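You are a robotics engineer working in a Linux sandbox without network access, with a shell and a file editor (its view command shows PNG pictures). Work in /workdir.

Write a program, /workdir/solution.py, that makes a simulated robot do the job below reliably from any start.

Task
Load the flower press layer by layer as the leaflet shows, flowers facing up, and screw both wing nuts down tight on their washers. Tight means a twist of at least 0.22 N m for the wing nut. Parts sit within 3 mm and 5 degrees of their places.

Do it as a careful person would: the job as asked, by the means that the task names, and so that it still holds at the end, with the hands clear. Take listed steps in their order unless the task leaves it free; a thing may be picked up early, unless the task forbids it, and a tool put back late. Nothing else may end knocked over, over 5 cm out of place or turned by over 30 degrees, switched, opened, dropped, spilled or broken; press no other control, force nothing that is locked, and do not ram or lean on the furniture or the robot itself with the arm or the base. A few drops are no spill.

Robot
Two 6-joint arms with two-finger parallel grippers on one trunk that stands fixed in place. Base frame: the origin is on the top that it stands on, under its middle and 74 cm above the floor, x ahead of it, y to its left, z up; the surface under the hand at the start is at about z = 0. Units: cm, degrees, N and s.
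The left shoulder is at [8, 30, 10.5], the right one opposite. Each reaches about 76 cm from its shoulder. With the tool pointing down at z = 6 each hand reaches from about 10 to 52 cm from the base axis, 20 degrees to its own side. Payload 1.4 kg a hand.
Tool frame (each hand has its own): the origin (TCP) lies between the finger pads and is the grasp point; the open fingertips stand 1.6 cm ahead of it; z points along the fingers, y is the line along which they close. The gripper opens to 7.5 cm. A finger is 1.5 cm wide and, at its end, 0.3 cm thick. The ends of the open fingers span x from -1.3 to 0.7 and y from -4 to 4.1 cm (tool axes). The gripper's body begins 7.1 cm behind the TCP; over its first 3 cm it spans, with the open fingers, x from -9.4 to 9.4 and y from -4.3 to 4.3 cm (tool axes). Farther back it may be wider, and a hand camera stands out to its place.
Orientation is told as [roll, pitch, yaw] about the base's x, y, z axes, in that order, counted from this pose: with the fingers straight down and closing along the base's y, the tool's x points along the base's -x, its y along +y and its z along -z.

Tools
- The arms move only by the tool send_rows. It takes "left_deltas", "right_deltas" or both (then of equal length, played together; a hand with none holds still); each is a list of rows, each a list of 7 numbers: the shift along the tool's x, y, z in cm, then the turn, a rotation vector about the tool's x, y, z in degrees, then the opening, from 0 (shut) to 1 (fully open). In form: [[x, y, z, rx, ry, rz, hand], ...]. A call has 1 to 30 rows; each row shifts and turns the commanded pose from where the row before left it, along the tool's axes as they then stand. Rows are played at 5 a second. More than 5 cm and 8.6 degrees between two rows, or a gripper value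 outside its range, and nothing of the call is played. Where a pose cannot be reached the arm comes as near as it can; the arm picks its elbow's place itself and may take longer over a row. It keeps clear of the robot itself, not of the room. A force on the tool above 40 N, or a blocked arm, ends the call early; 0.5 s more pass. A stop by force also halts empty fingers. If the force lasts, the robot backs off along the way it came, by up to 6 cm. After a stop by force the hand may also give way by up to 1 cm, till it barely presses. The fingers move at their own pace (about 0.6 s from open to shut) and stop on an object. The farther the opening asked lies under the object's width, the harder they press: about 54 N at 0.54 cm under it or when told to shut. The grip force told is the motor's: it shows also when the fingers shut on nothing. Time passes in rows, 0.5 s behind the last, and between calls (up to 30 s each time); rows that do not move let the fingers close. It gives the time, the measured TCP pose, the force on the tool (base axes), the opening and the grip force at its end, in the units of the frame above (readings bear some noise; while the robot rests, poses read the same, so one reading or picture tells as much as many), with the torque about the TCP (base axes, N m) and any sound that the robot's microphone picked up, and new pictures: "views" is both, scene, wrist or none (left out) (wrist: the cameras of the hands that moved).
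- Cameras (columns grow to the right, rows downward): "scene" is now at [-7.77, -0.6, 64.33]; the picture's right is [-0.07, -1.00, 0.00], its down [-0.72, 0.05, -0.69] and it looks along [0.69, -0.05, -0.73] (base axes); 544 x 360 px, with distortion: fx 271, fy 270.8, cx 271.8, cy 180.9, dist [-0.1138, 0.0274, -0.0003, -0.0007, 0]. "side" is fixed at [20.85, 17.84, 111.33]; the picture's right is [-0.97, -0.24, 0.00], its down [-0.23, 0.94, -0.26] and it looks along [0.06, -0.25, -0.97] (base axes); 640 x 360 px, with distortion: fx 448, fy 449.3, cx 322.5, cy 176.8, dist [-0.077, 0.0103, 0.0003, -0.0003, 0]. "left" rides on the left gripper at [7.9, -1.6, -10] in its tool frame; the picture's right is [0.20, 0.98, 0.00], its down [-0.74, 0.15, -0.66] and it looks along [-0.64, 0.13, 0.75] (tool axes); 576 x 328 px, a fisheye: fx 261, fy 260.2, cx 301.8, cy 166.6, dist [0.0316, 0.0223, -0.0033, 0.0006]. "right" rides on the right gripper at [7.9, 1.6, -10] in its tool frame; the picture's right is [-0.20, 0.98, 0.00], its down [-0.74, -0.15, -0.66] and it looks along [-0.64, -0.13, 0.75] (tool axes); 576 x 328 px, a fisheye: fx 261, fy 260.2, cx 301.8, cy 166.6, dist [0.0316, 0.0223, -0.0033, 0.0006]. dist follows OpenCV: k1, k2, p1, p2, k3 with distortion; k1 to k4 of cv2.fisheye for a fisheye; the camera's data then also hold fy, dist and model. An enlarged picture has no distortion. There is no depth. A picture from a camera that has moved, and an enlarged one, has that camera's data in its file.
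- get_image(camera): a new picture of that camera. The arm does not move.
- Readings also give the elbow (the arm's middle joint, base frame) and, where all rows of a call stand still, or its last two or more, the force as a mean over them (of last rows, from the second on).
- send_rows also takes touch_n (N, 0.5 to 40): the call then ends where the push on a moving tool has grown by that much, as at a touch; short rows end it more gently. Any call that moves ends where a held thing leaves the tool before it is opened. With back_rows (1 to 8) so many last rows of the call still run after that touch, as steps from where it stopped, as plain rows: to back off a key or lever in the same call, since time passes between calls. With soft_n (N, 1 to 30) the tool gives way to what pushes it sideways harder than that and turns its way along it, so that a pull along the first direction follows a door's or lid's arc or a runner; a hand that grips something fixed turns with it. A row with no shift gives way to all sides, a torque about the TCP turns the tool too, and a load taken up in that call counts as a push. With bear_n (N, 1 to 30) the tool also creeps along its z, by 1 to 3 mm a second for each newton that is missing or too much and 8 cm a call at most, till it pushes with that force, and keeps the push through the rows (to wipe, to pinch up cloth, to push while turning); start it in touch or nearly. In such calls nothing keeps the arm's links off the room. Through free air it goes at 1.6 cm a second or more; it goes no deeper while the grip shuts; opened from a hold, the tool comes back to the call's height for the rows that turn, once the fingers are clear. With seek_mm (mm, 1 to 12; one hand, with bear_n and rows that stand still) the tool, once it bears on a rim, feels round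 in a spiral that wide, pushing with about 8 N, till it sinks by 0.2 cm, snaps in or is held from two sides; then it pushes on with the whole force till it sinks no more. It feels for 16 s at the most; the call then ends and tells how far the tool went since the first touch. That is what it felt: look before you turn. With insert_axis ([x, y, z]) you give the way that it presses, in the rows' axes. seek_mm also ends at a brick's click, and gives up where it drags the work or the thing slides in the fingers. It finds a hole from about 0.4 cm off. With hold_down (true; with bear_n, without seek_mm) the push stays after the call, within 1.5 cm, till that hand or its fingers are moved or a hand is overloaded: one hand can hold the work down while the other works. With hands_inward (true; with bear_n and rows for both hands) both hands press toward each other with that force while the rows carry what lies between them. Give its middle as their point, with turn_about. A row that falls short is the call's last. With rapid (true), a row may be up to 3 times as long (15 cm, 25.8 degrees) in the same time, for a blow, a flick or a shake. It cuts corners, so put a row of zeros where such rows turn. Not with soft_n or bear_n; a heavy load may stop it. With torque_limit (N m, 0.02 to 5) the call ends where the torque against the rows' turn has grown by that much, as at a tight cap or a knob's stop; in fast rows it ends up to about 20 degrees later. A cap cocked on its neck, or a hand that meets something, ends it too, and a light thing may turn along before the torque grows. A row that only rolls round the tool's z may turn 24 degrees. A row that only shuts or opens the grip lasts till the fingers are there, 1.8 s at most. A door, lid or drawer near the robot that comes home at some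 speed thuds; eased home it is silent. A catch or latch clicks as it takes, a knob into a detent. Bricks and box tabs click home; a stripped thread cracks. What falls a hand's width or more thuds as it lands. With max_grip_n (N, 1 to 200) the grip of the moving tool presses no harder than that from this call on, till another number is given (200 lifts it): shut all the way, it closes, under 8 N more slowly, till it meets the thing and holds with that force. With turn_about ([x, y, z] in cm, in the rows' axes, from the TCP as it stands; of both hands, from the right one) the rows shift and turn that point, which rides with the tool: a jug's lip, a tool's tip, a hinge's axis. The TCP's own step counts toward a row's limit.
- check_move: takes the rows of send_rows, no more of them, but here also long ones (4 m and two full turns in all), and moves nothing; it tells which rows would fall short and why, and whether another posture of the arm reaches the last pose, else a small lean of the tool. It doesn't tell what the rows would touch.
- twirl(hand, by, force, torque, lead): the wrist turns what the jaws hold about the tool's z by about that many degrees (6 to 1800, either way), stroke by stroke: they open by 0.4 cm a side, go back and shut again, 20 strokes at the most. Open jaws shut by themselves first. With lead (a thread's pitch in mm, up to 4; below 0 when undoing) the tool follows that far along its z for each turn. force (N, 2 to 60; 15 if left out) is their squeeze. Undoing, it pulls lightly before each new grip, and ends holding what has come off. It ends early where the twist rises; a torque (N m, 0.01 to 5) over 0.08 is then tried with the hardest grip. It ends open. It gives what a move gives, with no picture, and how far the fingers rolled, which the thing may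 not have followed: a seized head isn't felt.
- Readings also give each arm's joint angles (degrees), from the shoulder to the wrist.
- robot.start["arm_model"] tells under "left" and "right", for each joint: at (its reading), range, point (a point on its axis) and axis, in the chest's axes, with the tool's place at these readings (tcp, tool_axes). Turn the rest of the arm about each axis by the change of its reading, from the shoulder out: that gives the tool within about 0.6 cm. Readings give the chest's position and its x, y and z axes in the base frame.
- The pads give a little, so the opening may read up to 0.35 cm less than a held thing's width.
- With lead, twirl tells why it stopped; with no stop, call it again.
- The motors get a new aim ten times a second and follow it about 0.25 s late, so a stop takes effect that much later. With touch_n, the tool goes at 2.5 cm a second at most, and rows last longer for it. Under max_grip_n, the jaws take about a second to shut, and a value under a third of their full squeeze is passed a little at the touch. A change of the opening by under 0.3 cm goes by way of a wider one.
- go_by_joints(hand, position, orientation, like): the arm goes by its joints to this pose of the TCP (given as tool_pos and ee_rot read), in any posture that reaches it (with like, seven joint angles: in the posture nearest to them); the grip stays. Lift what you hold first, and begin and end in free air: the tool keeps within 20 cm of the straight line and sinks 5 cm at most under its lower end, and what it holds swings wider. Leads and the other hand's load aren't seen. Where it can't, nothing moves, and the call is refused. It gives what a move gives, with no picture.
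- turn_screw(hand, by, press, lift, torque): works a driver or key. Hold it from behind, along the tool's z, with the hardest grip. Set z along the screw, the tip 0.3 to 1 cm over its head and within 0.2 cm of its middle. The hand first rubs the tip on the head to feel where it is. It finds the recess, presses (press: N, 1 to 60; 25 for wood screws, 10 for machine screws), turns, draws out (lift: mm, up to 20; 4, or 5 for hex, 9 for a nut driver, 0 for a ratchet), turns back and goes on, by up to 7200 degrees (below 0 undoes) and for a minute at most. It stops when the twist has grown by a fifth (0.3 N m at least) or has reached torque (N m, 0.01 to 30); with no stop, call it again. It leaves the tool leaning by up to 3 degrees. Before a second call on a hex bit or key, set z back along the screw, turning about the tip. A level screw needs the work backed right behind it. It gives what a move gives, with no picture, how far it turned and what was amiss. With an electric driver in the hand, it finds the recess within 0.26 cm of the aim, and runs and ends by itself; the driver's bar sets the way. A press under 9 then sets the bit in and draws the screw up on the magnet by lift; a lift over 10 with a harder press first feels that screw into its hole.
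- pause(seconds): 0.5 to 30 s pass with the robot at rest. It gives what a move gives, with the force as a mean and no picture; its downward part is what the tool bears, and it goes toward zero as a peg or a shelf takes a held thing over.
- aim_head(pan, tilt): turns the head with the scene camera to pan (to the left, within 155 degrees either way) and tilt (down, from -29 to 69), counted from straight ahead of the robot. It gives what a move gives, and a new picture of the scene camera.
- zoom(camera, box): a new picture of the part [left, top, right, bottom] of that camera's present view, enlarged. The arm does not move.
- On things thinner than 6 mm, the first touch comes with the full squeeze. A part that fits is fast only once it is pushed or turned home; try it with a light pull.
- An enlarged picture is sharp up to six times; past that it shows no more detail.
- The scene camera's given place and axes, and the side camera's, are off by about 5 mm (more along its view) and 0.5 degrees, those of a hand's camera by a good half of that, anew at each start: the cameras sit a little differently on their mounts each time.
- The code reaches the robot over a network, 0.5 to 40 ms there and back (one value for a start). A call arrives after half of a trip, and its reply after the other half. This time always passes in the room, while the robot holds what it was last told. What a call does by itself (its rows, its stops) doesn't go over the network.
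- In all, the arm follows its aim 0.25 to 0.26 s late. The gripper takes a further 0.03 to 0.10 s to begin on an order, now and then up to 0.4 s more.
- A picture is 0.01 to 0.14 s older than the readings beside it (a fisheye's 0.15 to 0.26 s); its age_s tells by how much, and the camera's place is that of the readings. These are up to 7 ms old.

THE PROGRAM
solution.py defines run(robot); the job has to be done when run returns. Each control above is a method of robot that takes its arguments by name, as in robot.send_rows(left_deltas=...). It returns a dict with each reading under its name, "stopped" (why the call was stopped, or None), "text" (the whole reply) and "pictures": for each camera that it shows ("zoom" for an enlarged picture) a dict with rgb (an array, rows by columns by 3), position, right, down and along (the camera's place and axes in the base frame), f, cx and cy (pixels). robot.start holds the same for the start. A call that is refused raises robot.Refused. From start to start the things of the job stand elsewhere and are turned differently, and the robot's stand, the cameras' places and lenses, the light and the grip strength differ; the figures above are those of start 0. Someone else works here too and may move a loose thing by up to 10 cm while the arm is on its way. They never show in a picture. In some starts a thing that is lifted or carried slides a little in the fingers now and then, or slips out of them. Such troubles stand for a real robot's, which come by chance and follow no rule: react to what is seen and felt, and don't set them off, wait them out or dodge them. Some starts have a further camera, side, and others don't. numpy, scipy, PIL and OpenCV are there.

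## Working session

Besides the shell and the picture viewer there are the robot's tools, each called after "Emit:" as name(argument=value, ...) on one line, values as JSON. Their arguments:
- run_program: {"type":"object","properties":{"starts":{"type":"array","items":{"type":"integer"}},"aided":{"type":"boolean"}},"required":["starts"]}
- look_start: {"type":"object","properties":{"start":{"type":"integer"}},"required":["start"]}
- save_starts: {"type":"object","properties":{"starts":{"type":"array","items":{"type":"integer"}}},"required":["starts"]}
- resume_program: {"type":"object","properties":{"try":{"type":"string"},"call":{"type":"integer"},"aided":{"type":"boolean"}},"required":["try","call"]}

Start 0 reads:
clock: 0.0
left_tool_pos: [39.81, 29.32, 11.4]
left_ee_rot: [-0.9, 0.4, 0.3]
left_ft_force: [0.0, -0.1, -0.7]
left_torque: [0.02, 0.02, -0.01]
left_finger_gap: 7.5
left_gripper_force: 0.0
left_joint angles: [0.6, 25.0, 0.0, 76.5, 78.8, 89.1, 0.9]
left_elbow: [19.19, 29.9, 34.39]
right_tool_pos: [39.82, -29.39, 12.21]
right_ee_rot: [0.7, 1.0, -0.5]
right_ft_force: [0.2, 1.0, 1.1]
right_torque: [0.01, 0.0, -0.02]
right_finger_gap: 7.5
right_gripper_force: 0.0
right_joint angles: [0.5, 25.8, 0.0, 73.7, 81.5, 89.3, 1.1]
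right_elbow: [19.5, -29.92, 34.32]
chest position: [-0.02, 0.01, 10.52]
chest axes: [[1.0, 0.0, 0.0], [0.0, 1.0, 0.0], [0.0, 0.0, 1.0]]
head pan, tilt: [-4.1, 46.5]
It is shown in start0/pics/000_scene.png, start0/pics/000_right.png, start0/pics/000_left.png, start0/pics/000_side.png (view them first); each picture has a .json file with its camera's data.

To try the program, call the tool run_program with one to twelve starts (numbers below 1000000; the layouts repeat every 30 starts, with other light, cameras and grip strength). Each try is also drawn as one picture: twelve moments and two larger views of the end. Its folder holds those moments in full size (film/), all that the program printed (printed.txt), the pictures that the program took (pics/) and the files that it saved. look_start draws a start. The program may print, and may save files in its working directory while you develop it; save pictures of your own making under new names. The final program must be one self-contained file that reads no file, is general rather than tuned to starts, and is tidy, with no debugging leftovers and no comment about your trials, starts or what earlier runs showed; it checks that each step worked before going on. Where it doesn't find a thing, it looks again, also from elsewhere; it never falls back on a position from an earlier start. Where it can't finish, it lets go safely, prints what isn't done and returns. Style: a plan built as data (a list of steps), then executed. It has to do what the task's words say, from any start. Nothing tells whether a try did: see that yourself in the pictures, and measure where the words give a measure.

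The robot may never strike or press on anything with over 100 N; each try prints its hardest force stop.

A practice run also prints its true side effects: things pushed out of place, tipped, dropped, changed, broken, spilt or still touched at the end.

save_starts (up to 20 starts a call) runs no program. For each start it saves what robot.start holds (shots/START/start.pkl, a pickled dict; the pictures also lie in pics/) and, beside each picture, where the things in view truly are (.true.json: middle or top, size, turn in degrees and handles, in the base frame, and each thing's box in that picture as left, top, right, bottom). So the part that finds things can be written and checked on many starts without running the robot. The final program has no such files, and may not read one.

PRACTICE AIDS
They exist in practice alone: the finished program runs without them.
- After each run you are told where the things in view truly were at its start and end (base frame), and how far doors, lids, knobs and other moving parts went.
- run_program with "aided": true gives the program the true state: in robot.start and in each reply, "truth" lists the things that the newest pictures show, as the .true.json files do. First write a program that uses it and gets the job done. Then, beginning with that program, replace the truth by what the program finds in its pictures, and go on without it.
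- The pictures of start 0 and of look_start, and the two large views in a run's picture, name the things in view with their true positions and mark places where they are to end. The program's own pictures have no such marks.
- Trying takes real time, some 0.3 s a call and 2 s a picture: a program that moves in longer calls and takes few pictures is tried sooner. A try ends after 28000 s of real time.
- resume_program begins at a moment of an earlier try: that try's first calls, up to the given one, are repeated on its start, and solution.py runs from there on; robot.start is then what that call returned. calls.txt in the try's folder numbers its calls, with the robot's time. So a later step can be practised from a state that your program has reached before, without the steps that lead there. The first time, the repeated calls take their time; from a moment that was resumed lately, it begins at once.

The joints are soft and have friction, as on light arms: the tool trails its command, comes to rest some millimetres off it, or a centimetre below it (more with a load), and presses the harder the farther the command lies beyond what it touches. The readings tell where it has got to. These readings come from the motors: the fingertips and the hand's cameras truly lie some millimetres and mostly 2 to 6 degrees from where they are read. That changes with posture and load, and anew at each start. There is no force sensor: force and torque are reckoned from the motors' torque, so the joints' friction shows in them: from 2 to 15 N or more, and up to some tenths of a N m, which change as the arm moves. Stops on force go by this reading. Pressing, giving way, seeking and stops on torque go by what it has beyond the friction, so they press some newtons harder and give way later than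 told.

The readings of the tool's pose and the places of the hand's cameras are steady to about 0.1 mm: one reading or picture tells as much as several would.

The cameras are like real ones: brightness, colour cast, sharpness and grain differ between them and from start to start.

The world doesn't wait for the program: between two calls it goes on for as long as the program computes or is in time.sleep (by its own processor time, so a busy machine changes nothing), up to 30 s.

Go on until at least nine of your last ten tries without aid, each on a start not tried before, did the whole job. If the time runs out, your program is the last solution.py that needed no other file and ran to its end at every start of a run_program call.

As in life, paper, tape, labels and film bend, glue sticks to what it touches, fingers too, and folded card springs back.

```bash
cd /workdir; ls -laR . | head -60; cat start0/pics/*.json; nproc; free -g; python3 -V; python3 -c "import cv2, scipy, numpy; print(cv2.__version__, scipy.__version__, numpy.__version__)"
```

```text
.:
total 16
drwxr-xr-x  4 agent agent 4096 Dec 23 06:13 .
drwxr-xr-x 22 root  root  4096 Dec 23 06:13 ..
drwxr-xr-x  2 agent agent 4096 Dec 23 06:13 pics
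drwxr-xr-x  3 agent agent 4096 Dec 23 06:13 start0

./pics:
total 8
drwxr-xr-x 2 agent agent 4096 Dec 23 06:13 .
drwxr-xr-x 4 agent agent 4096 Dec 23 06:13 ..

./start0:
total 12
drwxr-xr-x 3 agent agent 4096 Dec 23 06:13 .
drwxr-xr-x 4 agent agent 4096 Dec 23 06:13 ..
drwxr-xr-x 2 agent agent 4096 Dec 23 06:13 pics

./start0/pics:
total 1132
drwxr-xr-x 2 agent agent   4096 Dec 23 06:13 .
drwxr-xr-x 3 agent agent   4096 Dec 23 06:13 ..
-rw-r--r-- 1 agent agent    271 Jan  1  1970 000_left.json
-rw-r--r-- 1 agent agent 235655 Jan  1  1970 000_left.png
-rw-r--r-- 1 agent agent    273 Jan  1  1970 000_right.json
-rw-r--r-- 1 agent agent 266223 Jan  1  1970 000_right.png
-rw-r--r-- 1 agent agent    275 Jan  1  1970 000_scene.json
-rw-r--r-- 1 agent agent 294445 Jan  1  1970 000_scene.png
-rw-r--r-- 1 agent agent    275 Jan  1  1970 000_side.json
-rw-r--r-- 1 agent agent 335516 Jan  1  1970 000_side.png
{"position": [31.97, 27.94, 21.49], "right": [-0.2078, 0.9781, -0.0134], "down": [0.743, 0.1667, 0.6483], "along": [0.6363, 0.1247, -0.7614], "f": 261.0, "cx": 301.8, "cy": 166.6, "fy": 260.2, "dist": [0.0316, 0.0223, -0.0033, 0.0006], "model": "fisheye", "age_s": 0.229}{"position": [32.23, -27.71, 22.41], "right": [0.2132, 0.9769, 0.0088], "down": [0.7485, -0.1691, 0.6411], "along": [0.6279, -0.1301, -0.7673], "f": 261.0, "cx": 301.8, "cy": 166.6, "fy": 260.2, "dist": [0.0316, 0.0223, -0.0033, 0.0006], "model": "fisheye", "age_s": 0.197}{"position": [-7.77, -0.6, 64.33], "right": [-0.0719, -0.9974, 0.0], "down": [-0.7236, 0.0521, -0.6883], "along": [0.6865, -0.0495, -0.7254], "f": 271.0, "cx": 271.8, "cy": 180.9, "fy": 270.8, "dist": [-0.1138, 0.0274, -0.0003, -0.0007, 0], "model": "radial", "age_s": 0.091}{"position": [20.85, 17.84, 111.33], "right": [-0.9714, -0.2374, 0.0],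 "down": [-0.2295, 0.9391, -0.2558], "along": [0.0607, -0.2484, -0.9667], "f": 448.0, "cx": 322.5, "cy": 176.8, "fy": 449.3, "dist": [-0.077, 0.0103, 0.0003, -0.0003, 0], "model": "radial", "age_s": 0.087}2
               total        used        free      shared  buff/cache   available
Mem:               3           0           3           0           0           3
Swap:              0           0           0
Python 3.13.15
4.12.0 1.16.1 2.3.5
```

View /workdir/start0/pics/000_scene.png

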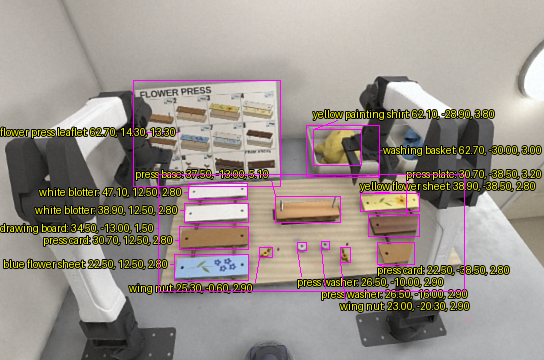

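View /workdir/start0/pics/000_right.png

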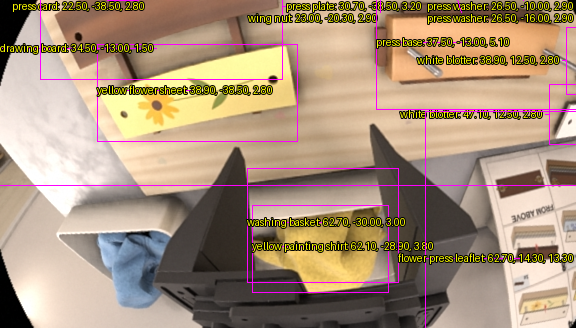

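View /workdir/start0/pics/000_left.png

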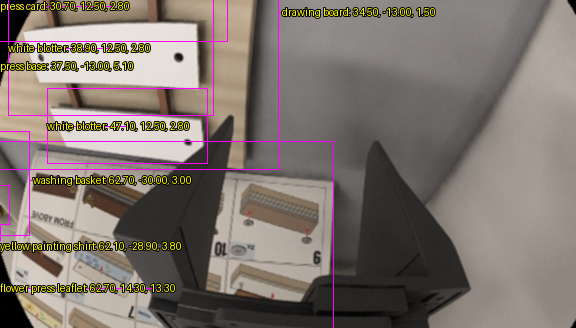

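View /workdir/start0/pics/000_side.png

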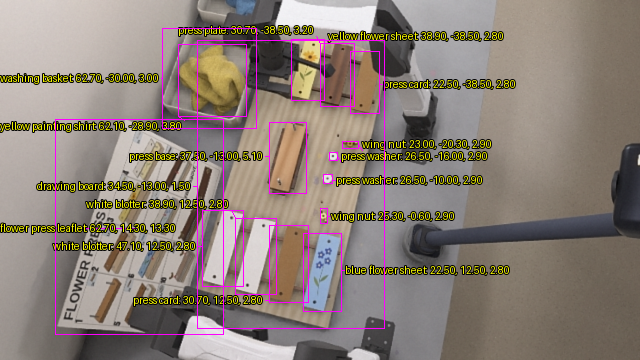

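Emit:
save_starts(starts=[0,1,2,3,4,5,6,7,8,9,10,11,12,13,14,15,16,17,18,19])

```text
shots/0: start.pkl, pics/000_scene.true.json, pics/000_right.true.json, pics/000_left.true.json, pics/000_side.true.json
shots/1: start.pkl, pics/000_scene.true.json, pics/000_right.true.json, pics/000_left.true.json, pics/000_side.true.json
shots/2: start.pkl, pics/000_scene.true.json, pics/000_right.true.json, pics/000_left.true.json, pics/000_side.true.json
shots/3: start.pkl, pics/000_scene.true.json, pics/000_right.true.json, pics/000_left.true.json, pics/000_side.true.json
shots/4: start.pkl, pics/000_scene.true.json, pics/000_right.true.json, pics/000_left.true.json, pics/000_side.true.json
shots/5: start.pkl, pics/000_scene.true.json, pics/000_right.true.json, pics/000_left.true.json, pics/000_side.true.json
shots/6: start.pkl, pics/000_scene.true.json, pics/000_right.true.json, pics/000_left.true.json, pics/000_side.true.json
shots/7: start.pkl, pics/000_scene.true.json, pics/000_right.true.json, pics/000_left.true.json, pics/000_side.true.json
shots/8: start.pkl, pics/000_scene.true.json, pics/000_right.true.json, pics/000_left.true.json, pics/000_side.true.json
shots/9: start.pkl, pics/000_scene.true.json, pics/000_right.true.json, pics/000_left.true.json, pics/000_side.true.json
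shots/10: start.pkl, pics/000_scene.true.json, pics/000_right.true.json, pics/000_left.true.json, pics/000_side.true.json
shots/11: start.pkl, pics/000_scene.true.json, pics/000_right.true.json, pics/000_left.true.json, pics/000_side.true.json
shots/12: start.pkl, pics/000_scene.true.json, pics/000_right.true.json, pics/000_left.true.json, pics/000_side.true.json
shots/13: start.pkl, pics/000_scene.true.json, pics/000_right.true.json, pics/000_left.true.json, pics/000_side.true.json
shots/14: start.pkl, pics/000_scene.true.json, pics/000_right.true.json, pics/000_left.true.json, pics/000_side.true.json
shots/15: start.pkl, pics/000_scene.true.json, pics/000_right.true.json, pics/000_left.true.json, pics/000_side.true.json
shots/16: start.pkl, pics/000_scene.true.json, pics/000_right.true.json, pics/000_left.true.json, pics/000_side.true.json
shots/17: start.pkl, pics/000_scene.true.json, pics/000_right.true.json, pics/000_left.true.json, pics/000_side.true.json
shots/18: start.pkl, pics/000_scene.true.json, pics/000_right.true.json, pics/000_left.true.json, pics/000_side.true.json
shots/19: start.pkl, pics/000_scene.true.json, pics/000_right.true.json, pics/000_left.true.json, pics/000_side.true.json
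```

```bash
cd /workdir; ls shots shots/0 shots/0/pics; cat shots/0/pics/*scene.true.json; python3 -c "
import pickle
d=pickle.load(open('shots/0/start.pkl','rb'))
for k,v in d.items():
    if k=='pictures':
        for c,p in v.items(): print(c,{a:(b if a!='rgb' else b.shape) for a,b in p.items()})
    else: print(k,repr(v))
"
```

```text
shots:
0
1
10
11
12
13
14
15
16
17
18
19
2
3
4
5
6
7
8
9

shots/0:
pics
start.pkl

shots/0/pics:
000_left.json
000_left.png
000_left.true.json
000_right.json
000_right.png
000_right.true.json
000_scene.json
000_scene.png
000_scene.true.json
000_side.json
000_side.png
000_side.true.json
{"time_s": 0.0, "things": [{"name": "press card", "centre": [30.7, 12.5, 2.8], "size": [17.6, 5.2, 0.4], "yaw": -90.0, "tilt": 0, "foot_top_z": [2.6, 3.0], "box": [179, 226, 248, 249]}, {"name": "yellow flower sheet", "centre": [38.9, -38.5, 2.8], "size": [17.6, 5.2, 0.4], "yaw": -90.0, "tilt": 0, "foot_top_z": [2.6, 3.0], "box": [360, 193, 419, 211]}, {"name": "white blotter", "centre": [38.9, 12.5, 2.8], "size": [17.6, 5.2, 0.4], "yaw": -90.0, "tilt": 0, "foot_top_z": [2.6, 3.0], "box": [184, 203, 248, 222]}, {"name": "press card", "centre": [22.5, -38.5, 2.8], "size": [17.6, 5.2, 0.4], "yaw": -90.0, "tilt": 0, "foot_top_z": [2.6, 3.0], "box": [377, 242, 414, 264]}, {"name": "blue flower sheet", "centre": [22.5, 12.5, 2.8], "size": [17.6, 5.2, 0.4], "yaw": -90.0, "tilt": 0, "foot_top_z": [2.6, 3.0], "box": [174, 254, 248, 280]}, {"name": "white blotter", "centre": [47.1, 12.5, 2.8], "size": [17.6, 5.2, 0.4], "yaw": -90.0, "tilt": 0, "foot_top_z": [2.6, 3.0], "box": [188, 183, 247, 199]}, {"name": "press plate", "centre": [30.7, -38.5, 3.2], "size": [17.6, 5.2, 1.2], "yaw": -90.0, "tilt": 0, "foot_top_z": [2.6, 3.8], "box": [368, 214, 419, 236]}, {"name":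 "press washer", "centre": [26.5, -10.0, 2.9], "size": [2.2, 2.2, 0.3], "yaw": -90.0, "tilt": 0, "foot_top_z": [2.7, 3.0], "box": [297, 242, 306, 250]}, {"name": "press washer", "centre": [26.5, -16.0, 2.9], "size": [2.2, 2.2, 0.3], "yaw": -90.0, "tilt": 0, "foot_top_z": [2.7, 3.0], "box": [321, 241, 329, 249]}, {"name": "wing nut", "centre": [25.3, -0.6, 2.9], "size": [4.0, 1.5, 2.2], "yaw": -54.0, "tilt": 0, "foot_top_z": [1.8, 4.0], "box": [259, 247, 272, 257]}, {"name": "wing nut", "centre": [23.0, -20.3, 2.9], "size": [4.0, 1.5, 2.2], "yaw": 9.0, "tilt": 0, "foot_top_z": [1.8, 4.0], "box": [340, 247, 350, 262]}, {"name": "press base", "centre": [37.5, -13.0, 5.1], "size": [17.6, 5.2, 6.7], "yaw": -90.0, "tilt": 0, "foot_top_z": [1.8, 8.5], "box": [275, 196, 340, 222]}, {"name": "drawing board", "centre": [34.5, -13.0, 1.5], "size": [76.0, 33.0, 3.0], "yaw": -90.0, "tilt": 0, "foot_top_z": [0.0, 3.1], "box": [158, 174, 464, 291]}, {"name": "yellow painting shirt", "centre": [62.1, -28.9, 3.8], "corners": [[53.0, -26.4, 5.6], [64.7, -40.3, 1.0], [72.2, -28.5, 0.6], [64.7, -19.8, 2.2]], "top_z": 11.8, "own_corners": [[64.4, -25.9, 0.5], [63.4, -31.7, 0.5], [65.3, -38.4, 0.5], [57.8, -23.9, 0.5]], "lies_open": 0.18, "neck": [61.7, -32.4, 6.4], "box": [313, 129, 361, 165]}, {"name": "washing basket", "centre": [62.7, -30.0, 3.0], "size": [23.6, 20.4, 6.0], "yaw": -90.0, "tilt": 0, "foot_top_z": [0.0, 6.0], "box": [306, 125, 379, 177]}, {"name": "flower press leaflet", "centre": [62.7, 14.3, 13.3], "size": [42.0, 19.3, 26.5], "yaw": -88.0, "tilt": 0, "foot_top_z": [0.0, 26.5], "box": [133, 80, 280, 186]}]}stopped None
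text 'clock: 0.0\nleft_tool_pos: [39.81, 29.32, 11.4]\nleft_ee_rot: [-0.9, 0.4, 0.3]\nleft_ft_force: [0.0, -0.1, -0.7]\nleft_torque: [0.02, 0.02, -0.01]\nleft_finger_gap: 7.5\nleft_gripper_force: 0.0\nleft_joint angles: [0.6, 25.0, 0.0, 76.5, 78.8, 89.1, 0.9]\nleft_elbow: [19.19, 29.9, 34.39]\nright_tool_pos: [39.82, -29.39, 12.21]\nright_ee_rot: [0.7, 1.0, -0.5]\nright_ft_force: [0.2, 1.0, 1.1]\nright_torque: [0.01, 0.0, -0.02]\nright_finger_gap: 7.5\nright_gripper_force: 0.0\nright_joint angles: [0.5, 25.8, 0.0, 73.7, 81.5, 89.3, 1.1]\nright_elbow: [19.5, -29.92, 34.32]\nchest position: [-0.02, 0.01, 10.52]\nchest axes: [[1.0, 0.0, 0.0], [0.0, 1.0, 0.0], [0.0, 0.0, 1.0]]\nhead pan, tilt: [-4.1, 46.5]'
clock 0.0
left_tool_pos [39.81, 29.32, 11.4]
left_ee_rot [-0.9, 0.4, 0.3]
left_ft_force [0.0, -0.1, -0.7]
left_torque [0.02, 0.02, -0.01]
left_finger_gap 7.5
left_gripper_force 0.0
left_joint angles [0.6, 25.0, 0.0, 76.5, 78.8, 89.1, 0.9]
left_elbow [19.19, 29.9, 34.39]
right_tool_pos [39.82, -29.39, 12.21]
right_ee_rot [0.7, 1.0, -0.5]
right_ft_force [0.2, 1.0, 1.1]
right_torque [0.01, 0.0, -0.02]
right_finger_gap 7.5
right_gripper_force 0.0
right_joint angles [0.5, 25.8, 0.0, 73.7, 81.5, 89.3, 1.1]
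right_elbow [19.5, -29.92, 34.32]
chest position [-0.02, 0.01, 10.52]
chest axes [[1.0, 0.0, 0.0], [0.0, 1.0, 0.0], [0.0, 0.0, 1.0]]
head pan, tilt [-4.1, 46.5]
scene {'position': array([-7.77, -0.6 , 64.33]), 'right': array([-0.0719, -0.9974,  0.    ]), 'down': array([-0.7236,  0.0521, -0.6883]), 'along': array([ 0.6865, -0.0495, -0.7254]), 'f': 271.0, 'cx': 271.8, 'cy': 180.9, 'fy': 270.8, 'dist': array([-0.1138,  0.0274, -0.0003, -0.0007,  0.    ]), 'model': 'radial', 'age_s': 0.091, 'rgb': (360, 544, 3)}
right {'position': array([ 32.23, -27.71,  22.41]), 'right': array([0.2132, 0.9769, 0.0088]), 'down': array([ 0.7485, -0.1691,  0.6411]), 'along': array([ 0.6279, -0.1301, -0.7673]), 'f': 261.0, 'cx': 301.8, 'cy': 166.6, 'fy': 260.2, 'dist': array([ 0.0316,  0.0223, -0.0033,  0.0006]), 'model': 'fisheye', 'age_s': 0.197, 'rgb': (328, 576, 3)}
left {'position': array([31.97, 27.94, 21.49]), 'right': array([-0.2078,  0.9781, -0.0134]), 'down': array([0.743 , 0.1667, 0.6483]), 'along': array([ 0.6363,  0.1247, -0.7614]), 'f': 261.0, 'cx': 301.8, 'cy': 166.6, 'fy': 260.2, 'dist': array([ 0.0316,  0.0223, -0.0033,  0.0006]), 'model': 'fisheye', 'age_s': 0.229, 'rgb': (328, 576, 3)}
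side {'position': array([ 20.85,  17.84, 111.33]), 'right': array([-0.9714, -0.2374,  0.    ]), 'down': array([-0.2295,  0.9391, -0.2558]), 'along': array([ 0.0607, -0.2484, -0.9667]), 'f': 448.0, 'cx': 322.5, 'cy': 176.8, 'fy': 449.3, 'dist': array([-0.077 ,  0.0103,  0.0003, -0.0003,  0.    ]), 'model': 'radial', 'age_s': 0.087, 'rgb': (360, 640, 3)}
arm_model {'left': {'at': [0.57, 25.04, 0.0, 76.52, 78.84, 89.1, 0.88], 'range': [[-148.0, 173.0], [-88.0, 118.0], [0.0, 0.0], [2.0, 175.0], [-88.0, 88.0], [2.0, 178.0], [-118.0, 118.0]], 'point': [[6.0, 30.0, -4.09], [8.0, 29.98, 0.0], [8.0, 29.98, 0.0], [19.17, 29.87, 23.92], [44.38, 29.61, 24.89], [48.28, 29.58, 17.47], [44.3, 29.56, 13.96]], 'axis': [[0.0, 0.0, -1.0], [0.01, 1.0, 0.0], [0.0, 0.0, 0.0], [0.01, 1.0, 0.0], [0.01, 1.0, 0.0], [0.9999, -0.01, -0.0069], [0.0071, 0.0156, 0.9999]], 'slides': [False, False, False, False, False, False, False], 'tcp': [39.81, 29.33, 0.9], 'tool_axes': [[-1.0, -0.0054, 0.0072], [-0.0055, 0.9999, -0.0155], [-0.0071, -0.0156, -0.9999]]}, 'right': {'at': [0.52, 25.79, 0.0, 73.65, 81.52, 89.25, 1.07], 'range': [[-148.0, 173.0], [-88.0, 118.0], [0.0, 0.0], [2.0, 175.0], [-88.0, 88.0], [2.0, 178.0], [-118.0, 118.0]], 'point': [[6.0, -30.0, -4.09], [8.0, -29.98, 0.0], [8.0, -29.98, 0.0], [19.49, -29.87, 23.77], [44.64, -29.65, 25.67], [48.46, -29.61, 18.2], [44.45, -29.6, 14.74]], 'axis': [[0.0, 0.0, 1.0], [-0.0091, 1.0, 0.0], [0.0, 0.0, 0.0], [-0.0091, 1.0, 0.0], [-0.0091, 1.0, 0.0], [-0.9998, -0.0091, 0.0168], [-0.017, 0.0129, -0.9998]], 'slides': [False, False, False, False, False, False, False], 'tcp': [39.83, -29.39, 1.72], 'tool_axes': [[-0.9998, 0.0095, 0.0171], [0.0097, 0.9999, 0.0127], [-0.017, 0.0129, -0.9998]]}}
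```

Emit:
save_starts(starts=[20,21,22,23,24,25,26,27,28,29])

```text
shots/20: start.pkl, pics/000_scene.true.json, pics/000_right.true.json, pics/000_left.true.json, pics/000_side.true.json
shots/21: start.pkl, pics/000_scene.true.json, pics/000_right.true.json, pics/000_left.true.json, pics/000_side.true.json
shots/22: start.pkl, pics/000_scene.true.json, pics/000_right.true.json, pics/000_left.true.json, pics/000_side.true.json
shots/23: start.pkl, pics/000_scene.true.json, pics/000_right.true.json, pics/000_left.true.json, pics/000_side.true.json
shots/24: start.pkl, pics/000_scene.true.json, pics/000_right.true.json, pics/000_left.true.json, pics/000_side.true.json
shots/25: start.pkl, pics/000_scene.true.json, pics/000_right.true.json, pics/000_left.true.json, pics/000_side.true.json
shots/26: start.pkl, pics/000_scene.true.json, pics/000_right.true.json, pics/000_left.true.json, pics/000_side.true.json
shots/27: start.pkl, pics/000_scene.true.json, pics/000_right.true.json, pics/000_left.true.json, pics/000_side.true.json
shots/28: start.pkl, pics/000_scene.true.json, pics/000_right.true.json, pics/000_left.true.json, pics/000_side.true.json
shots/29: start.pkl, pics/000_scene.true.json, pics/000_right.true.json, pics/000_left.true.json, pics/000_side.true.json
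```

```bash
cd /workdir; mkdir -p tmp; cat > tmp/sum.py <<'E'
import pickle, json, glob, numpy as np, cv2
ims=[]
for s in range(30):
    try: d=pickle.load(open(f'shots/{s}/start.pkl','rb'))
    except Exception as e: continue
    th={}
    for f in glob.glob(f'shots/{s}/pics/*.true.json'):
        for t in json.load(open(f))['things']:
            th[(t['name'],tuple(t['centre']))]=t
    print('==',s,list(d['pictures']),d['head pan, tilt'],d['left_tool_pos'],d['right_tool_pos'],d['chest position'],d['pictures']['scene']['position'],d['pictures']['scene']['rgb'].shape,d['pictures']['scene']['f'])
    if s<6:
      for k,t in sorted(th.items()): print('  ',t['name'],t['centre'],t.get('size'),t.get('yaw'),t.get('foot_top_z'))
    ims.append(cv2.resize(d['pictures']['scene']['rgb'],(544,360)))
for j in range(0,len(ims),9):
    g=ims[j:j+9]
    while len(g)<9: g.append(np.zeros_like(ims[0]))
    cv2.imwrite(f'tmp/m{j//9}.png',np.vstack([np.hstack(g[i:i+3]) for i in (0,3,6)])[...,::-1])
E
python3 tmp/sum.py
```

```text
== 0 ['scene', 'right', 'left', 'side'] [-4.1, 46.5] [39.81, 29.32, 11.4] [39.82, -29.39, 12.21] [-0.02, 0.01, 10.52] [-7.77 -0.6  64.33] (360, 544, 3) 271.0
   blue flower sheet [22.5, 12.5, 2.8] [17.6, 5.2, 0.4] -90.0 [2.6, 3.0]
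   drawing board [34.5, -13.0, 1.5] [76.0, 33.0, 3.0] -90.0 [0.0, 3.1]
   flower press leaflet [62.7, 14.3, 13.3] [42.0, 19.3, 26.5] -88.0 [0.0, 26.5]
   press base [37.5, -13.0, 5.1] [17.6, 5.2, 6.7] -90.0 [1.8, 8.5]
   press card [22.5, -38.5, 2.8] [17.6, 5.2, 0.4] -90.0 [2.6, 3.0]
   press card [30.7, 12.5, 2.8] [17.6, 5.2, 0.4] -90.0 [2.6, 3.0]
   press plate [30.7, -38.5, 3.2] [17.6, 5.2, 1.2] -90.0 [2.6, 3.8]
   press washer [26.5, -16.0, 2.9] [2.2, 2.2, 0.3] -90.0 [2.7, 3.0]
   press washer [26.5, -10.0, 2.9] [2.2, 2.2, 0.3] -90.0 [2.7, 3.0]
   washing basket [62.7, -30.0, 3.0] [23.6, 20.4, 6.0] -90.0 [0.0, 6.0]
   white blotter [38.9, 12.5, 2.8] [17.6, 5.2, 0.4] -90.0 [2.6, 3.0]
   white blotter [47.1, 12.5, 2.8] [17.6, 5.2, 0.4] -90.0 [2.6, 3.0]
   wing nut [23.0, -20.3, 2.9] [4.0, 1.5, 2.2] 9.0 [1.8, 4.0]
   wing nut [25.3, -0.6, 2.9] [4.0, 1.5, 2.2] -54.0 [1.8, 4.0]
   yellow flower sheet [38.9, -38.5, 2.8] [17.6, 5.2, 0.4] -90.0 [2.6, 3.0]
   yellow painting shirt [62.1, -28.9, 3.8] None None None
== 1 ['scene', 'right', 'left', 'side'] [-1.4, 57.7] [39.7, 29.41, 11.3] [39.81, -29.28, 12.14] [-0.0, 0.01, 10.51] [-8.9  -0.18 62.83] (360, 544, 3) 309.4
   blue flower sheet [22.5, 22.5, 2.8] [17.6, 5.2, 0.4] -90.0 [2.6, 3.0]
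   drawing board [34.5, -3.0, 1.5] [76.0, 33.0, 3.0] -90.0 [0.0, 3.1]
   flower press leaflet [63.0, 27.0, 13.3] [42.0, 19.3, 26.5] -90.0 [0.0, 26.5]
   press base [37.5, -3.0, 5.1] [17.6, 5.2, 6.7] -90.0 [1.8, 8.5]
   press card [22.5, -28.5, 2.8] [17.6, 5.2, 0.4] -90.0 [2.6, 3.0]
   press card [30.7, 22.5, 2.8] [17.6, 5.2, 0.4] -90.0 [2.6, 3.0]
   press plate [30.7, -28.5, 3.2] [17.6, 5.2, 1.2] -90.0 [2.6, 3.8]
   press washer [26.5, -6.0, 2.9] [2.2, 2.2, 0.3] -90.0 [2.7, 3.0]
   press washer [26.5, 0.0, 2.9] [2.2, 2.2, 0.3] -90.0 [2.7, 3.0]
   washing basket [62.7, -20.0, 3.0] [23.6, 20.4, 6.0] -90.0 [0.0, 6.0]
   white blotter [38.9, 22.5, 2.8] [17.6, 5.2, 0.4] -90.0 [2.6, 3.0]
   white blotter [47.1, 22.5, 2.8] [17.6, 5.2, 0.4] -90.0 [2.6, 3.0]
   wing nut [15.5, -16.1, 0.7] [4.0, 1.5, 2.2] -9.0 [-0.5, 2.0]
   wing nut [22.8, 5.5, 2.9] [4.0, 1.5, 2.2] 138.0 [1.8, 4.0]
   yellow flower sheet [38.9, -28.5, 2.8] [17.6, 5.2, 0.4] -90.0 [2.6, 3.0]
   yellow painting shirt [62.1, -18.9, 3.8] None None None
== 2 ['scene', 'right', 'left', 'side'] [-7.9, 49.0] [39.83, 29.33, 11.33] [39.89, -29.31, 12.12] [0.01, -0.0, 10.5] [-8.05 -1.11 63.98] (360, 544, 3) 300.6
   blue flower sheet [22.5, 17.5, 2.8] [17.6, 5.2, 0.4] -90.0 [2.6, 3.0]
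   drawing board [34.5, -8.0, 1.5] [76.0, 33.0, 3.0] -90.0 [0.0, 3.1]
   flower press leaflet [63.0, 22.0, 13.3] [42.0, 19.3, 26.5] -90.0 [0.0, 26.5]
   press base [37.5, -8.0, 5.1] [17.6, 5.2, 6.7] -90.0 [1.8, 8.5]
   press card [22.5, -33.5, 2.8] [17.6, 5.2, 0.4] -90.0 [2.6, 3.0]
   press card [30.7, 17.5, 2.8] [17.6, 5.2, 0.4] -90.0 [2.6, 3.0]
   press plate [30.7, -33.5, 3.2] [17.6, 5.2, 1.2] -90.0 [2.6, 3.8]
   press washer [26.5, -11.0, 2.9] [2.2, 2.2, 0.3] -90.0 [2.7, 3.0]
   press washer [26.5, -5.0, 2.9] [2.2, 2.2, 0.3] -90.0 [2.7, 3.0]
   washing basket [62.7, -25.0, 3.0] [23.6, 20.4, 6.0] -90.0 [0.0, 6.0]
   white blotter [38.9, 17.5, 2.8] [17.6, 5.2, 0.4] -90.0 [2.6, 3.0]
   white blotter [47.1, 17.5, 2.8] [17.6, 5.2, 0.4] -90.0 [2.6, 3.0]
   wing nut [19.0, -1.4, 2.9] [4.0, 1.5, 2.2] 16.0 [1.8, 4.0]
   wing nut [28.6, -17.1, 2.9] [4.0, 1.5, 2.2] -171.0 [1.8, 4.0]
   yellow flower sheet [38.9, -33.5, 2.8] [17.6, 5.2, 0.4] -90.0 [2.6, 3.0]
   yellow painting shirt [62.1, -23.9, 3.8] None None None
== 3 ['scene', 'right', 'left', 'side'] [-8.2, 63.1] [39.77, 29.35, 11.57] [39.9, -29.32, 12.18] [-0.01, 0.0, 10.48] [-9.6  -0.92 62.2 ] (360, 544, 3) 253.1
   blue flower sheet [22.5, 22.5, 2.8] [17.6, 5.2, 0.4] -90.0 [2.6, 3.0]
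   drawing board [34.5, -3.0, 1.5] [76.0, 33.0, 3.0] -90.0 [0.0, 3.1]
   flower press leaflet [63.2, 25.0, 13.3] [42.0, 19.3, 26.5] -90.0 [0.0, 26.5]
   press base [37.5, -3.0, 5.1] [17.6, 5.2, 6.7] -90.0 [1.8, 8.5]
   press card [22.5, -28.5, 2.8] [17.6, 5.2, 0.4] -90.0 [2.6, 3.0]
   press card [30.7, 22.5, 2.8] [17.6, 5.2, 0.4] -90.0 [2.6, 3.0]
   press plate [30.7, -28.5, 3.2] [17.6, 5.2, 1.2] -90.0 [2.6, 3.8]
   press washer [26.5, -6.0, 2.9] [2.2, 2.2, 0.3] -90.0 [2.7, 3.0]
   press washer [26.5, 0.0, 2.9] [2.2, 2.2, 0.3] -90.0 [2.7, 3.0]
   washing basket [62.7, -20.0, 3.0] [23.6, 20.4, 6.0] -90.0 [0.0, 6.0]
   white blotter [38.9, 22.5, 2.8] [17.6, 5.2, 0.4] -90.0 [2.6, 3.0]
   white blotter [47.1, 22.5, 2.8] [17.6, 5.2, 0.4] -90.0 [2.6, 3.0]
   wing nut [14.2, -11.3, 1.1] [4.0, 1.5, 2.2] -159.0 [0.0, 2.2]
   wing nut [14.3, 0.8, 0.7] [4.0, 1.5, 2.2] -87.0 [-0.5, 2.0]
   yellow flower sheet [38.9, -28.5, 2.8] [17.6, 5.2, 0.4] -90.0 [2.6, 3.0]
   yellow painting shirt [62.1, -18.9, 3.8] None None None
== 4 ['scene', 'right', 'left', 'side'] [-7.0, 58.8] [39.87, 29.37, 10.99] [39.81, -29.35, 12.12] [0.01, -0.01, 10.52] [-9.06 -0.86 62.7 ] (360, 544, 3) 252.8
   blue flower sheet [22.5, 22.5, 2.8] [17.6, 5.2, 0.4] -90.0 [2.6, 3.0]
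   drawing board [34.5, -3.0, 1.5] [76.0, 33.0, 3.0] -90.0 [0.0, 3.1]
   flower press leaflet [63.2, 27.7, 13.3] [42.0, 19.3, 26.5] -90.0 [0.0, 26.5]
   press base [37.5, -3.0, 5.1] [17.6, 5.2, 6.7] -90.0 [1.8, 8.5]
   press card [22.5, -28.5, 2.8] [17.6, 5.2, 0.4] -90.0 [2.6, 3.0]
   press card [30.7, 22.5, 2.8] [17.6, 5.2, 0.4] -90.0 [2.6, 3.0]
   press plate [30.7, -28.5, 3.2] [17.6, 5.2, 1.2] -90.0 [2.6, 3.8]
   press washer [26.5, -6.0, 2.9] [2.2, 2.2, 0.3] -90.0 [2.7, 3.0]
   press washer [26.5, 0.0, 2.9] [2.2, 2.2, 0.3] -90.0 [2.7, 3.0]
   washing basket [62.7, -20.0, 3.0] [23.6, 20.4, 6.0] -90.0 [0.0, 6.0]
   white blotter [38.9, 22.5, 2.8] [17.6, 5.2, 0.4] -90.0 [2.6, 3.0]
   white blotter [47.1, 22.5, 2.8] [17.6, 5.2, 0.4] -90.0 [2.6, 3.0]
   wing nut [18.6, 8.8, 2.9] [4.0, 1.5, 2.2] -139.0 [1.8, 4.0]
   wing nut [28.7, -15.6, 2.9] [4.0, 1.5, 2.2] -40.0 [1.8, 4.0]
   yellow flower sheet [38.9, -28.5, 2.8] [17.6, 5.2, 0.4] -90.0 [2.6, 3.0]
   yellow painting shirt [62.1, -18.9, 3.8] None None None
== 5 ['scene', 'right', 'left', 'side'] [-4.5, 57.7] [39.86, 29.34, 11.27] [39.91, -29.46, 12.17] [0.01, 0.01, 10.51] [-8.91 -0.56 62.83] (360, 544, 3) 308.9
   blue flower sheet [22.5, 22.5, 2.8] [17.6, 5.2, 0.4] -90.0 [2.6, 3.0]
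   drawing board [34.5, -3.0, 1.5] [76.0, 33.0, 3.0] -90.0 [0.0, 3.1]
   flower press leaflet [63.0, 27.0, 13.3] [42.0, 19.3, 26.5] -90.0 [0.0, 26.5]
   press base [37.5, -3.0, 5.1] [17.6, 5.2, 6.7] -90.0 [1.8, 8.5]
   press card [22.5, -28.5, 2.8] [17.6, 5.2, 0.4] -90.0 [2.6, 3.0]
   press card [30.7, 22.5, 2.8] [17.6, 5.2, 0.4] -90.0 [2.6, 3.0]
   press plate [30.7, -28.5, 3.2] [17.6, 5.2, 1.2] -90.0 [2.6, 3.8]
   press washer [26.5, -6.0, 2.9] [2.2, 2.2, 0.3] -90.0 [2.7, 3.0]
   press washer [26.5, 0.0, 2.9] [2.2, 2.2, 0.3] -90.0 [2.7, 3.0]
   washing basket [62.7, -20.0, 3.0] [23.6, 20.4, 6.0] -90.0 [0.0, 6.0]
   white blotter [38.9, 22.5, 2.8] [17.6, 5.2, 0.4] -90.0 [2.6, 3.0]
   white blotter [47.1, 22.5, 2.8] [17.6, 5.2, 0.4] -90.0 [2.6, 3.0]
   wing nut [21.0, -8.1, 2.9] [4.0, 1.5, 2.2] -61.0 [1.8, 4.0]
   wing nut [22.9, 6.4, 2.9] [4.0, 1.5, 2.2] 24.0 [1.8, 4.0]
   yellow flower sheet [38.9, -28.5, 2.8] [17.6, 5.2, 0.4] -90.0 [2.6, 3.0]
   yellow painting shirt [62.1, -18.9, 3.8] None None None
== 6 ['scene', 'right', 'left', 'side'] [-7.4, 58.0] [39.74, 29.32, 11.8] [39.62, -29.41, 12.49] [0.0, 0.01, 10.5] [-8.98 -0.92 62.78] (360, 544, 3) 294.0
== 7 ['scene', 'right', 'left', 'side'] [-6.0, 56.6] [39.84, 29.27, 11.25] [39.78, -29.37, 12.14] [0.0, 0.01, 10.49] [-8.81 -0.77 62.96] (360, 544, 3) 312.7
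== 8 ['scene', 'right', 'left', 'side'] [-7.2, 61.0] [39.78, 29.29, 11.29] [39.82, -29.28, 12.12] [-0.0, 0.0, 10.51] [-9.33 -0.84 62.43] (360, 544, 3) 262.1
== 9 ['scene', 'right', 'left', 'side'] [-9.6, 51.0] [39.78, 29.3, 11.33] [39.87, -29.3, 12.16] [0.02, 0.01, 10.52] [-8.27 -1.3  63.71] (360, 544, 3) 285.1
== 10 ['scene', 'right', 'left', 'side'] [-13.2, 65.8] [39.73, 29.3, 11.31] [39.8, -29.39, 12.18] [-0.01, -0.01, 10.51] [-10.06  -1.39  61.88] (360, 544, 3) 268.4
== 11 ['scene', 'right', 'left', 'side'] [-2.2, 58.3] [39.78, 29.33, 11.27] [39.94, -29.4, 12.11] [-0.01, 0.0, 10.49] [-8.96 -0.27 62.75] (360, 544, 3) 289.1
== 12 ['scene', 'right', 'left', 'side'] [-4.3, 60.5] [39.73, 29.3, 11.32] [39.81, -29.36, 12.17] [0.01, 0.01, 10.51] [-9.23 -0.51 62.49] (360, 544, 3) 308.9
== 13 ['scene', 'right', 'left', 'side'] [2.8, 54.7] [39.7, 29.32, 11.31] [39.82, -29.37, 12.15] [-0.01, 0.0, 10.5] [-8.45  0.37 63.07] (360, 544, 3) 275.4
== 14 ['scene', 'right', 'left', 'side'] [-7.8, 56.5] [39.71, 29.34, 11.26] [39.78, -29.29, 12.18] [0.01, -0.0, 10.51] [-8.82 -0.98 62.97] (360, 544, 3) 290.0
== 15 ['scene', 'right', 'left', 'side'] [-2.1, 58.8] [39.78, 29.29, 10.74] [39.79, -29.27, 12.07] [-0.01, 0.0, 10.49] [-9.02 -0.25 62.69] (360, 544, 3) 270.6
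== 16 ['scene', 'right', 'left', 'side'] [-4.1, 60.4] [39.59, 29.34, 11.29] [39.8, -29.33, 12.13] [-0.0, 0.02, 10.5] [-9.22 -0.49 62.51] (360, 544, 3) 246.8
== 17 ['scene', 'right', 'left', 'side'] [-5.4, 59.6] [39.82, 29.24, 11.23] [39.8, -29.38, 12.15] [0.01, 0.02, 10.49] [-9.14 -0.65 62.6 ] (360, 544, 3) 262.6
== 18 ['scene', 'right', 'left', 'side'] [-0.6, 61.0] [39.71, 29.36, 11.98] [39.84, -29.41, 12.15] [-0.01, -0.01, 10.5] [-9.290e+00 -6.000e-02  6.242e+01] (360, 544, 3) 259.4
== 19 ['scene', 'right', 'left', 'side'] [-5.8, 54.9] [39.73, 29.29, 11.27] [39.83, -29.29, 12.12] [0.01, -0.0, 10.49] [-8.62 -0.75 63.18] (360, 544, 3) 305.4
== 20 ['scene', 'right', 'left', 'side'] [-1.3, 50.9] [39.88, 29.36, 11.19] [39.81, -29.35, 12.08] [-0.01, 0.02, 10.5] [-8.16 -0.18 63.72] (360, 544, 3) 265.2
== 21 ['scene', 'right', 'left', 'side'] [-3.5, 57.7] [39.74, 29.44, 11.37] [39.85, -29.44, 12.16] [-0.01, -0.0, 10.49] [-8.91 -0.43 62.82] (360, 544, 3) 304.1
== 22 ['scene', 'right', 'left', 'side'] [6.1, 56.2] [39.71, 29.41, 11.7] [39.73, -29.36, 12.42] [-0.01, 0.01, 10.5] [-8.76  0.77 63.02] (360, 544, 3) 245.3
== 23 ['scene', 'right', 'left', 'side'] [-8.1, 59.6] [39.73, 29.26, 11.21] [39.76, -29.34, 12.12] [0.01, -0.0, 10.51] [-9.17 -0.97 62.6 ] (360, 544, 3) 257.4
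== 24 ['scene', 'right', 'left', 'side'] [-1.0, 57.5] [39.77, 29.32, 11.42] [39.87, -29.44, 12.17] [0.01, -0.0, 10.5] [-8.87 -0.12 62.85] (360, 544, 3) 304.7
== 25 ['scene', 'right', 'left', 'side'] [0.4, 62.6] [39.88, 29.37, 11.39] [39.88, -29.42, 12.12] [0.01, 0.0, 10.5] [-9.470e+00  5.000e-02  6.225e+01] (360, 544, 3) 268.3
== 26 ['scene', 'right', 'left', 'side'] [-9.1, 59.1] [39.79, 29.3, 11.3] [39.79, -29.34, 12.13] [-0.0, -0.0, 10.51] [-9.14 -1.1  62.65] (360, 544, 3) 308.4
== 27 ['scene', 'right', 'left', 'side'] [-7.7, 66.0] [39.8, 29.3, 10.67] [39.86, -29.34, 12.12] [0.01, 0.01, 10.49] [-9.96 -0.81 61.88] (360, 544, 3) 260.5
== 28 ['scene', 'right', 'left', 'side'] [-7.9, 58.8] [39.74, 29.36, 11.29] [39.89, -29.44, 12.15] [-0.0, 0.01, 10.51] [-9.08 -0.95 62.7 ] (360, 544, 3) 311.4
== 29 ['scene', 'right', 'left', 'side'] [-7.9, 62.2] [39.8, 29.31, 11.3] [39.87, -29.36, 12.16] [-0.01, -0.0, 10.5] [-9.49 -0.91 62.29] (360, 544, 3) 287.3
```

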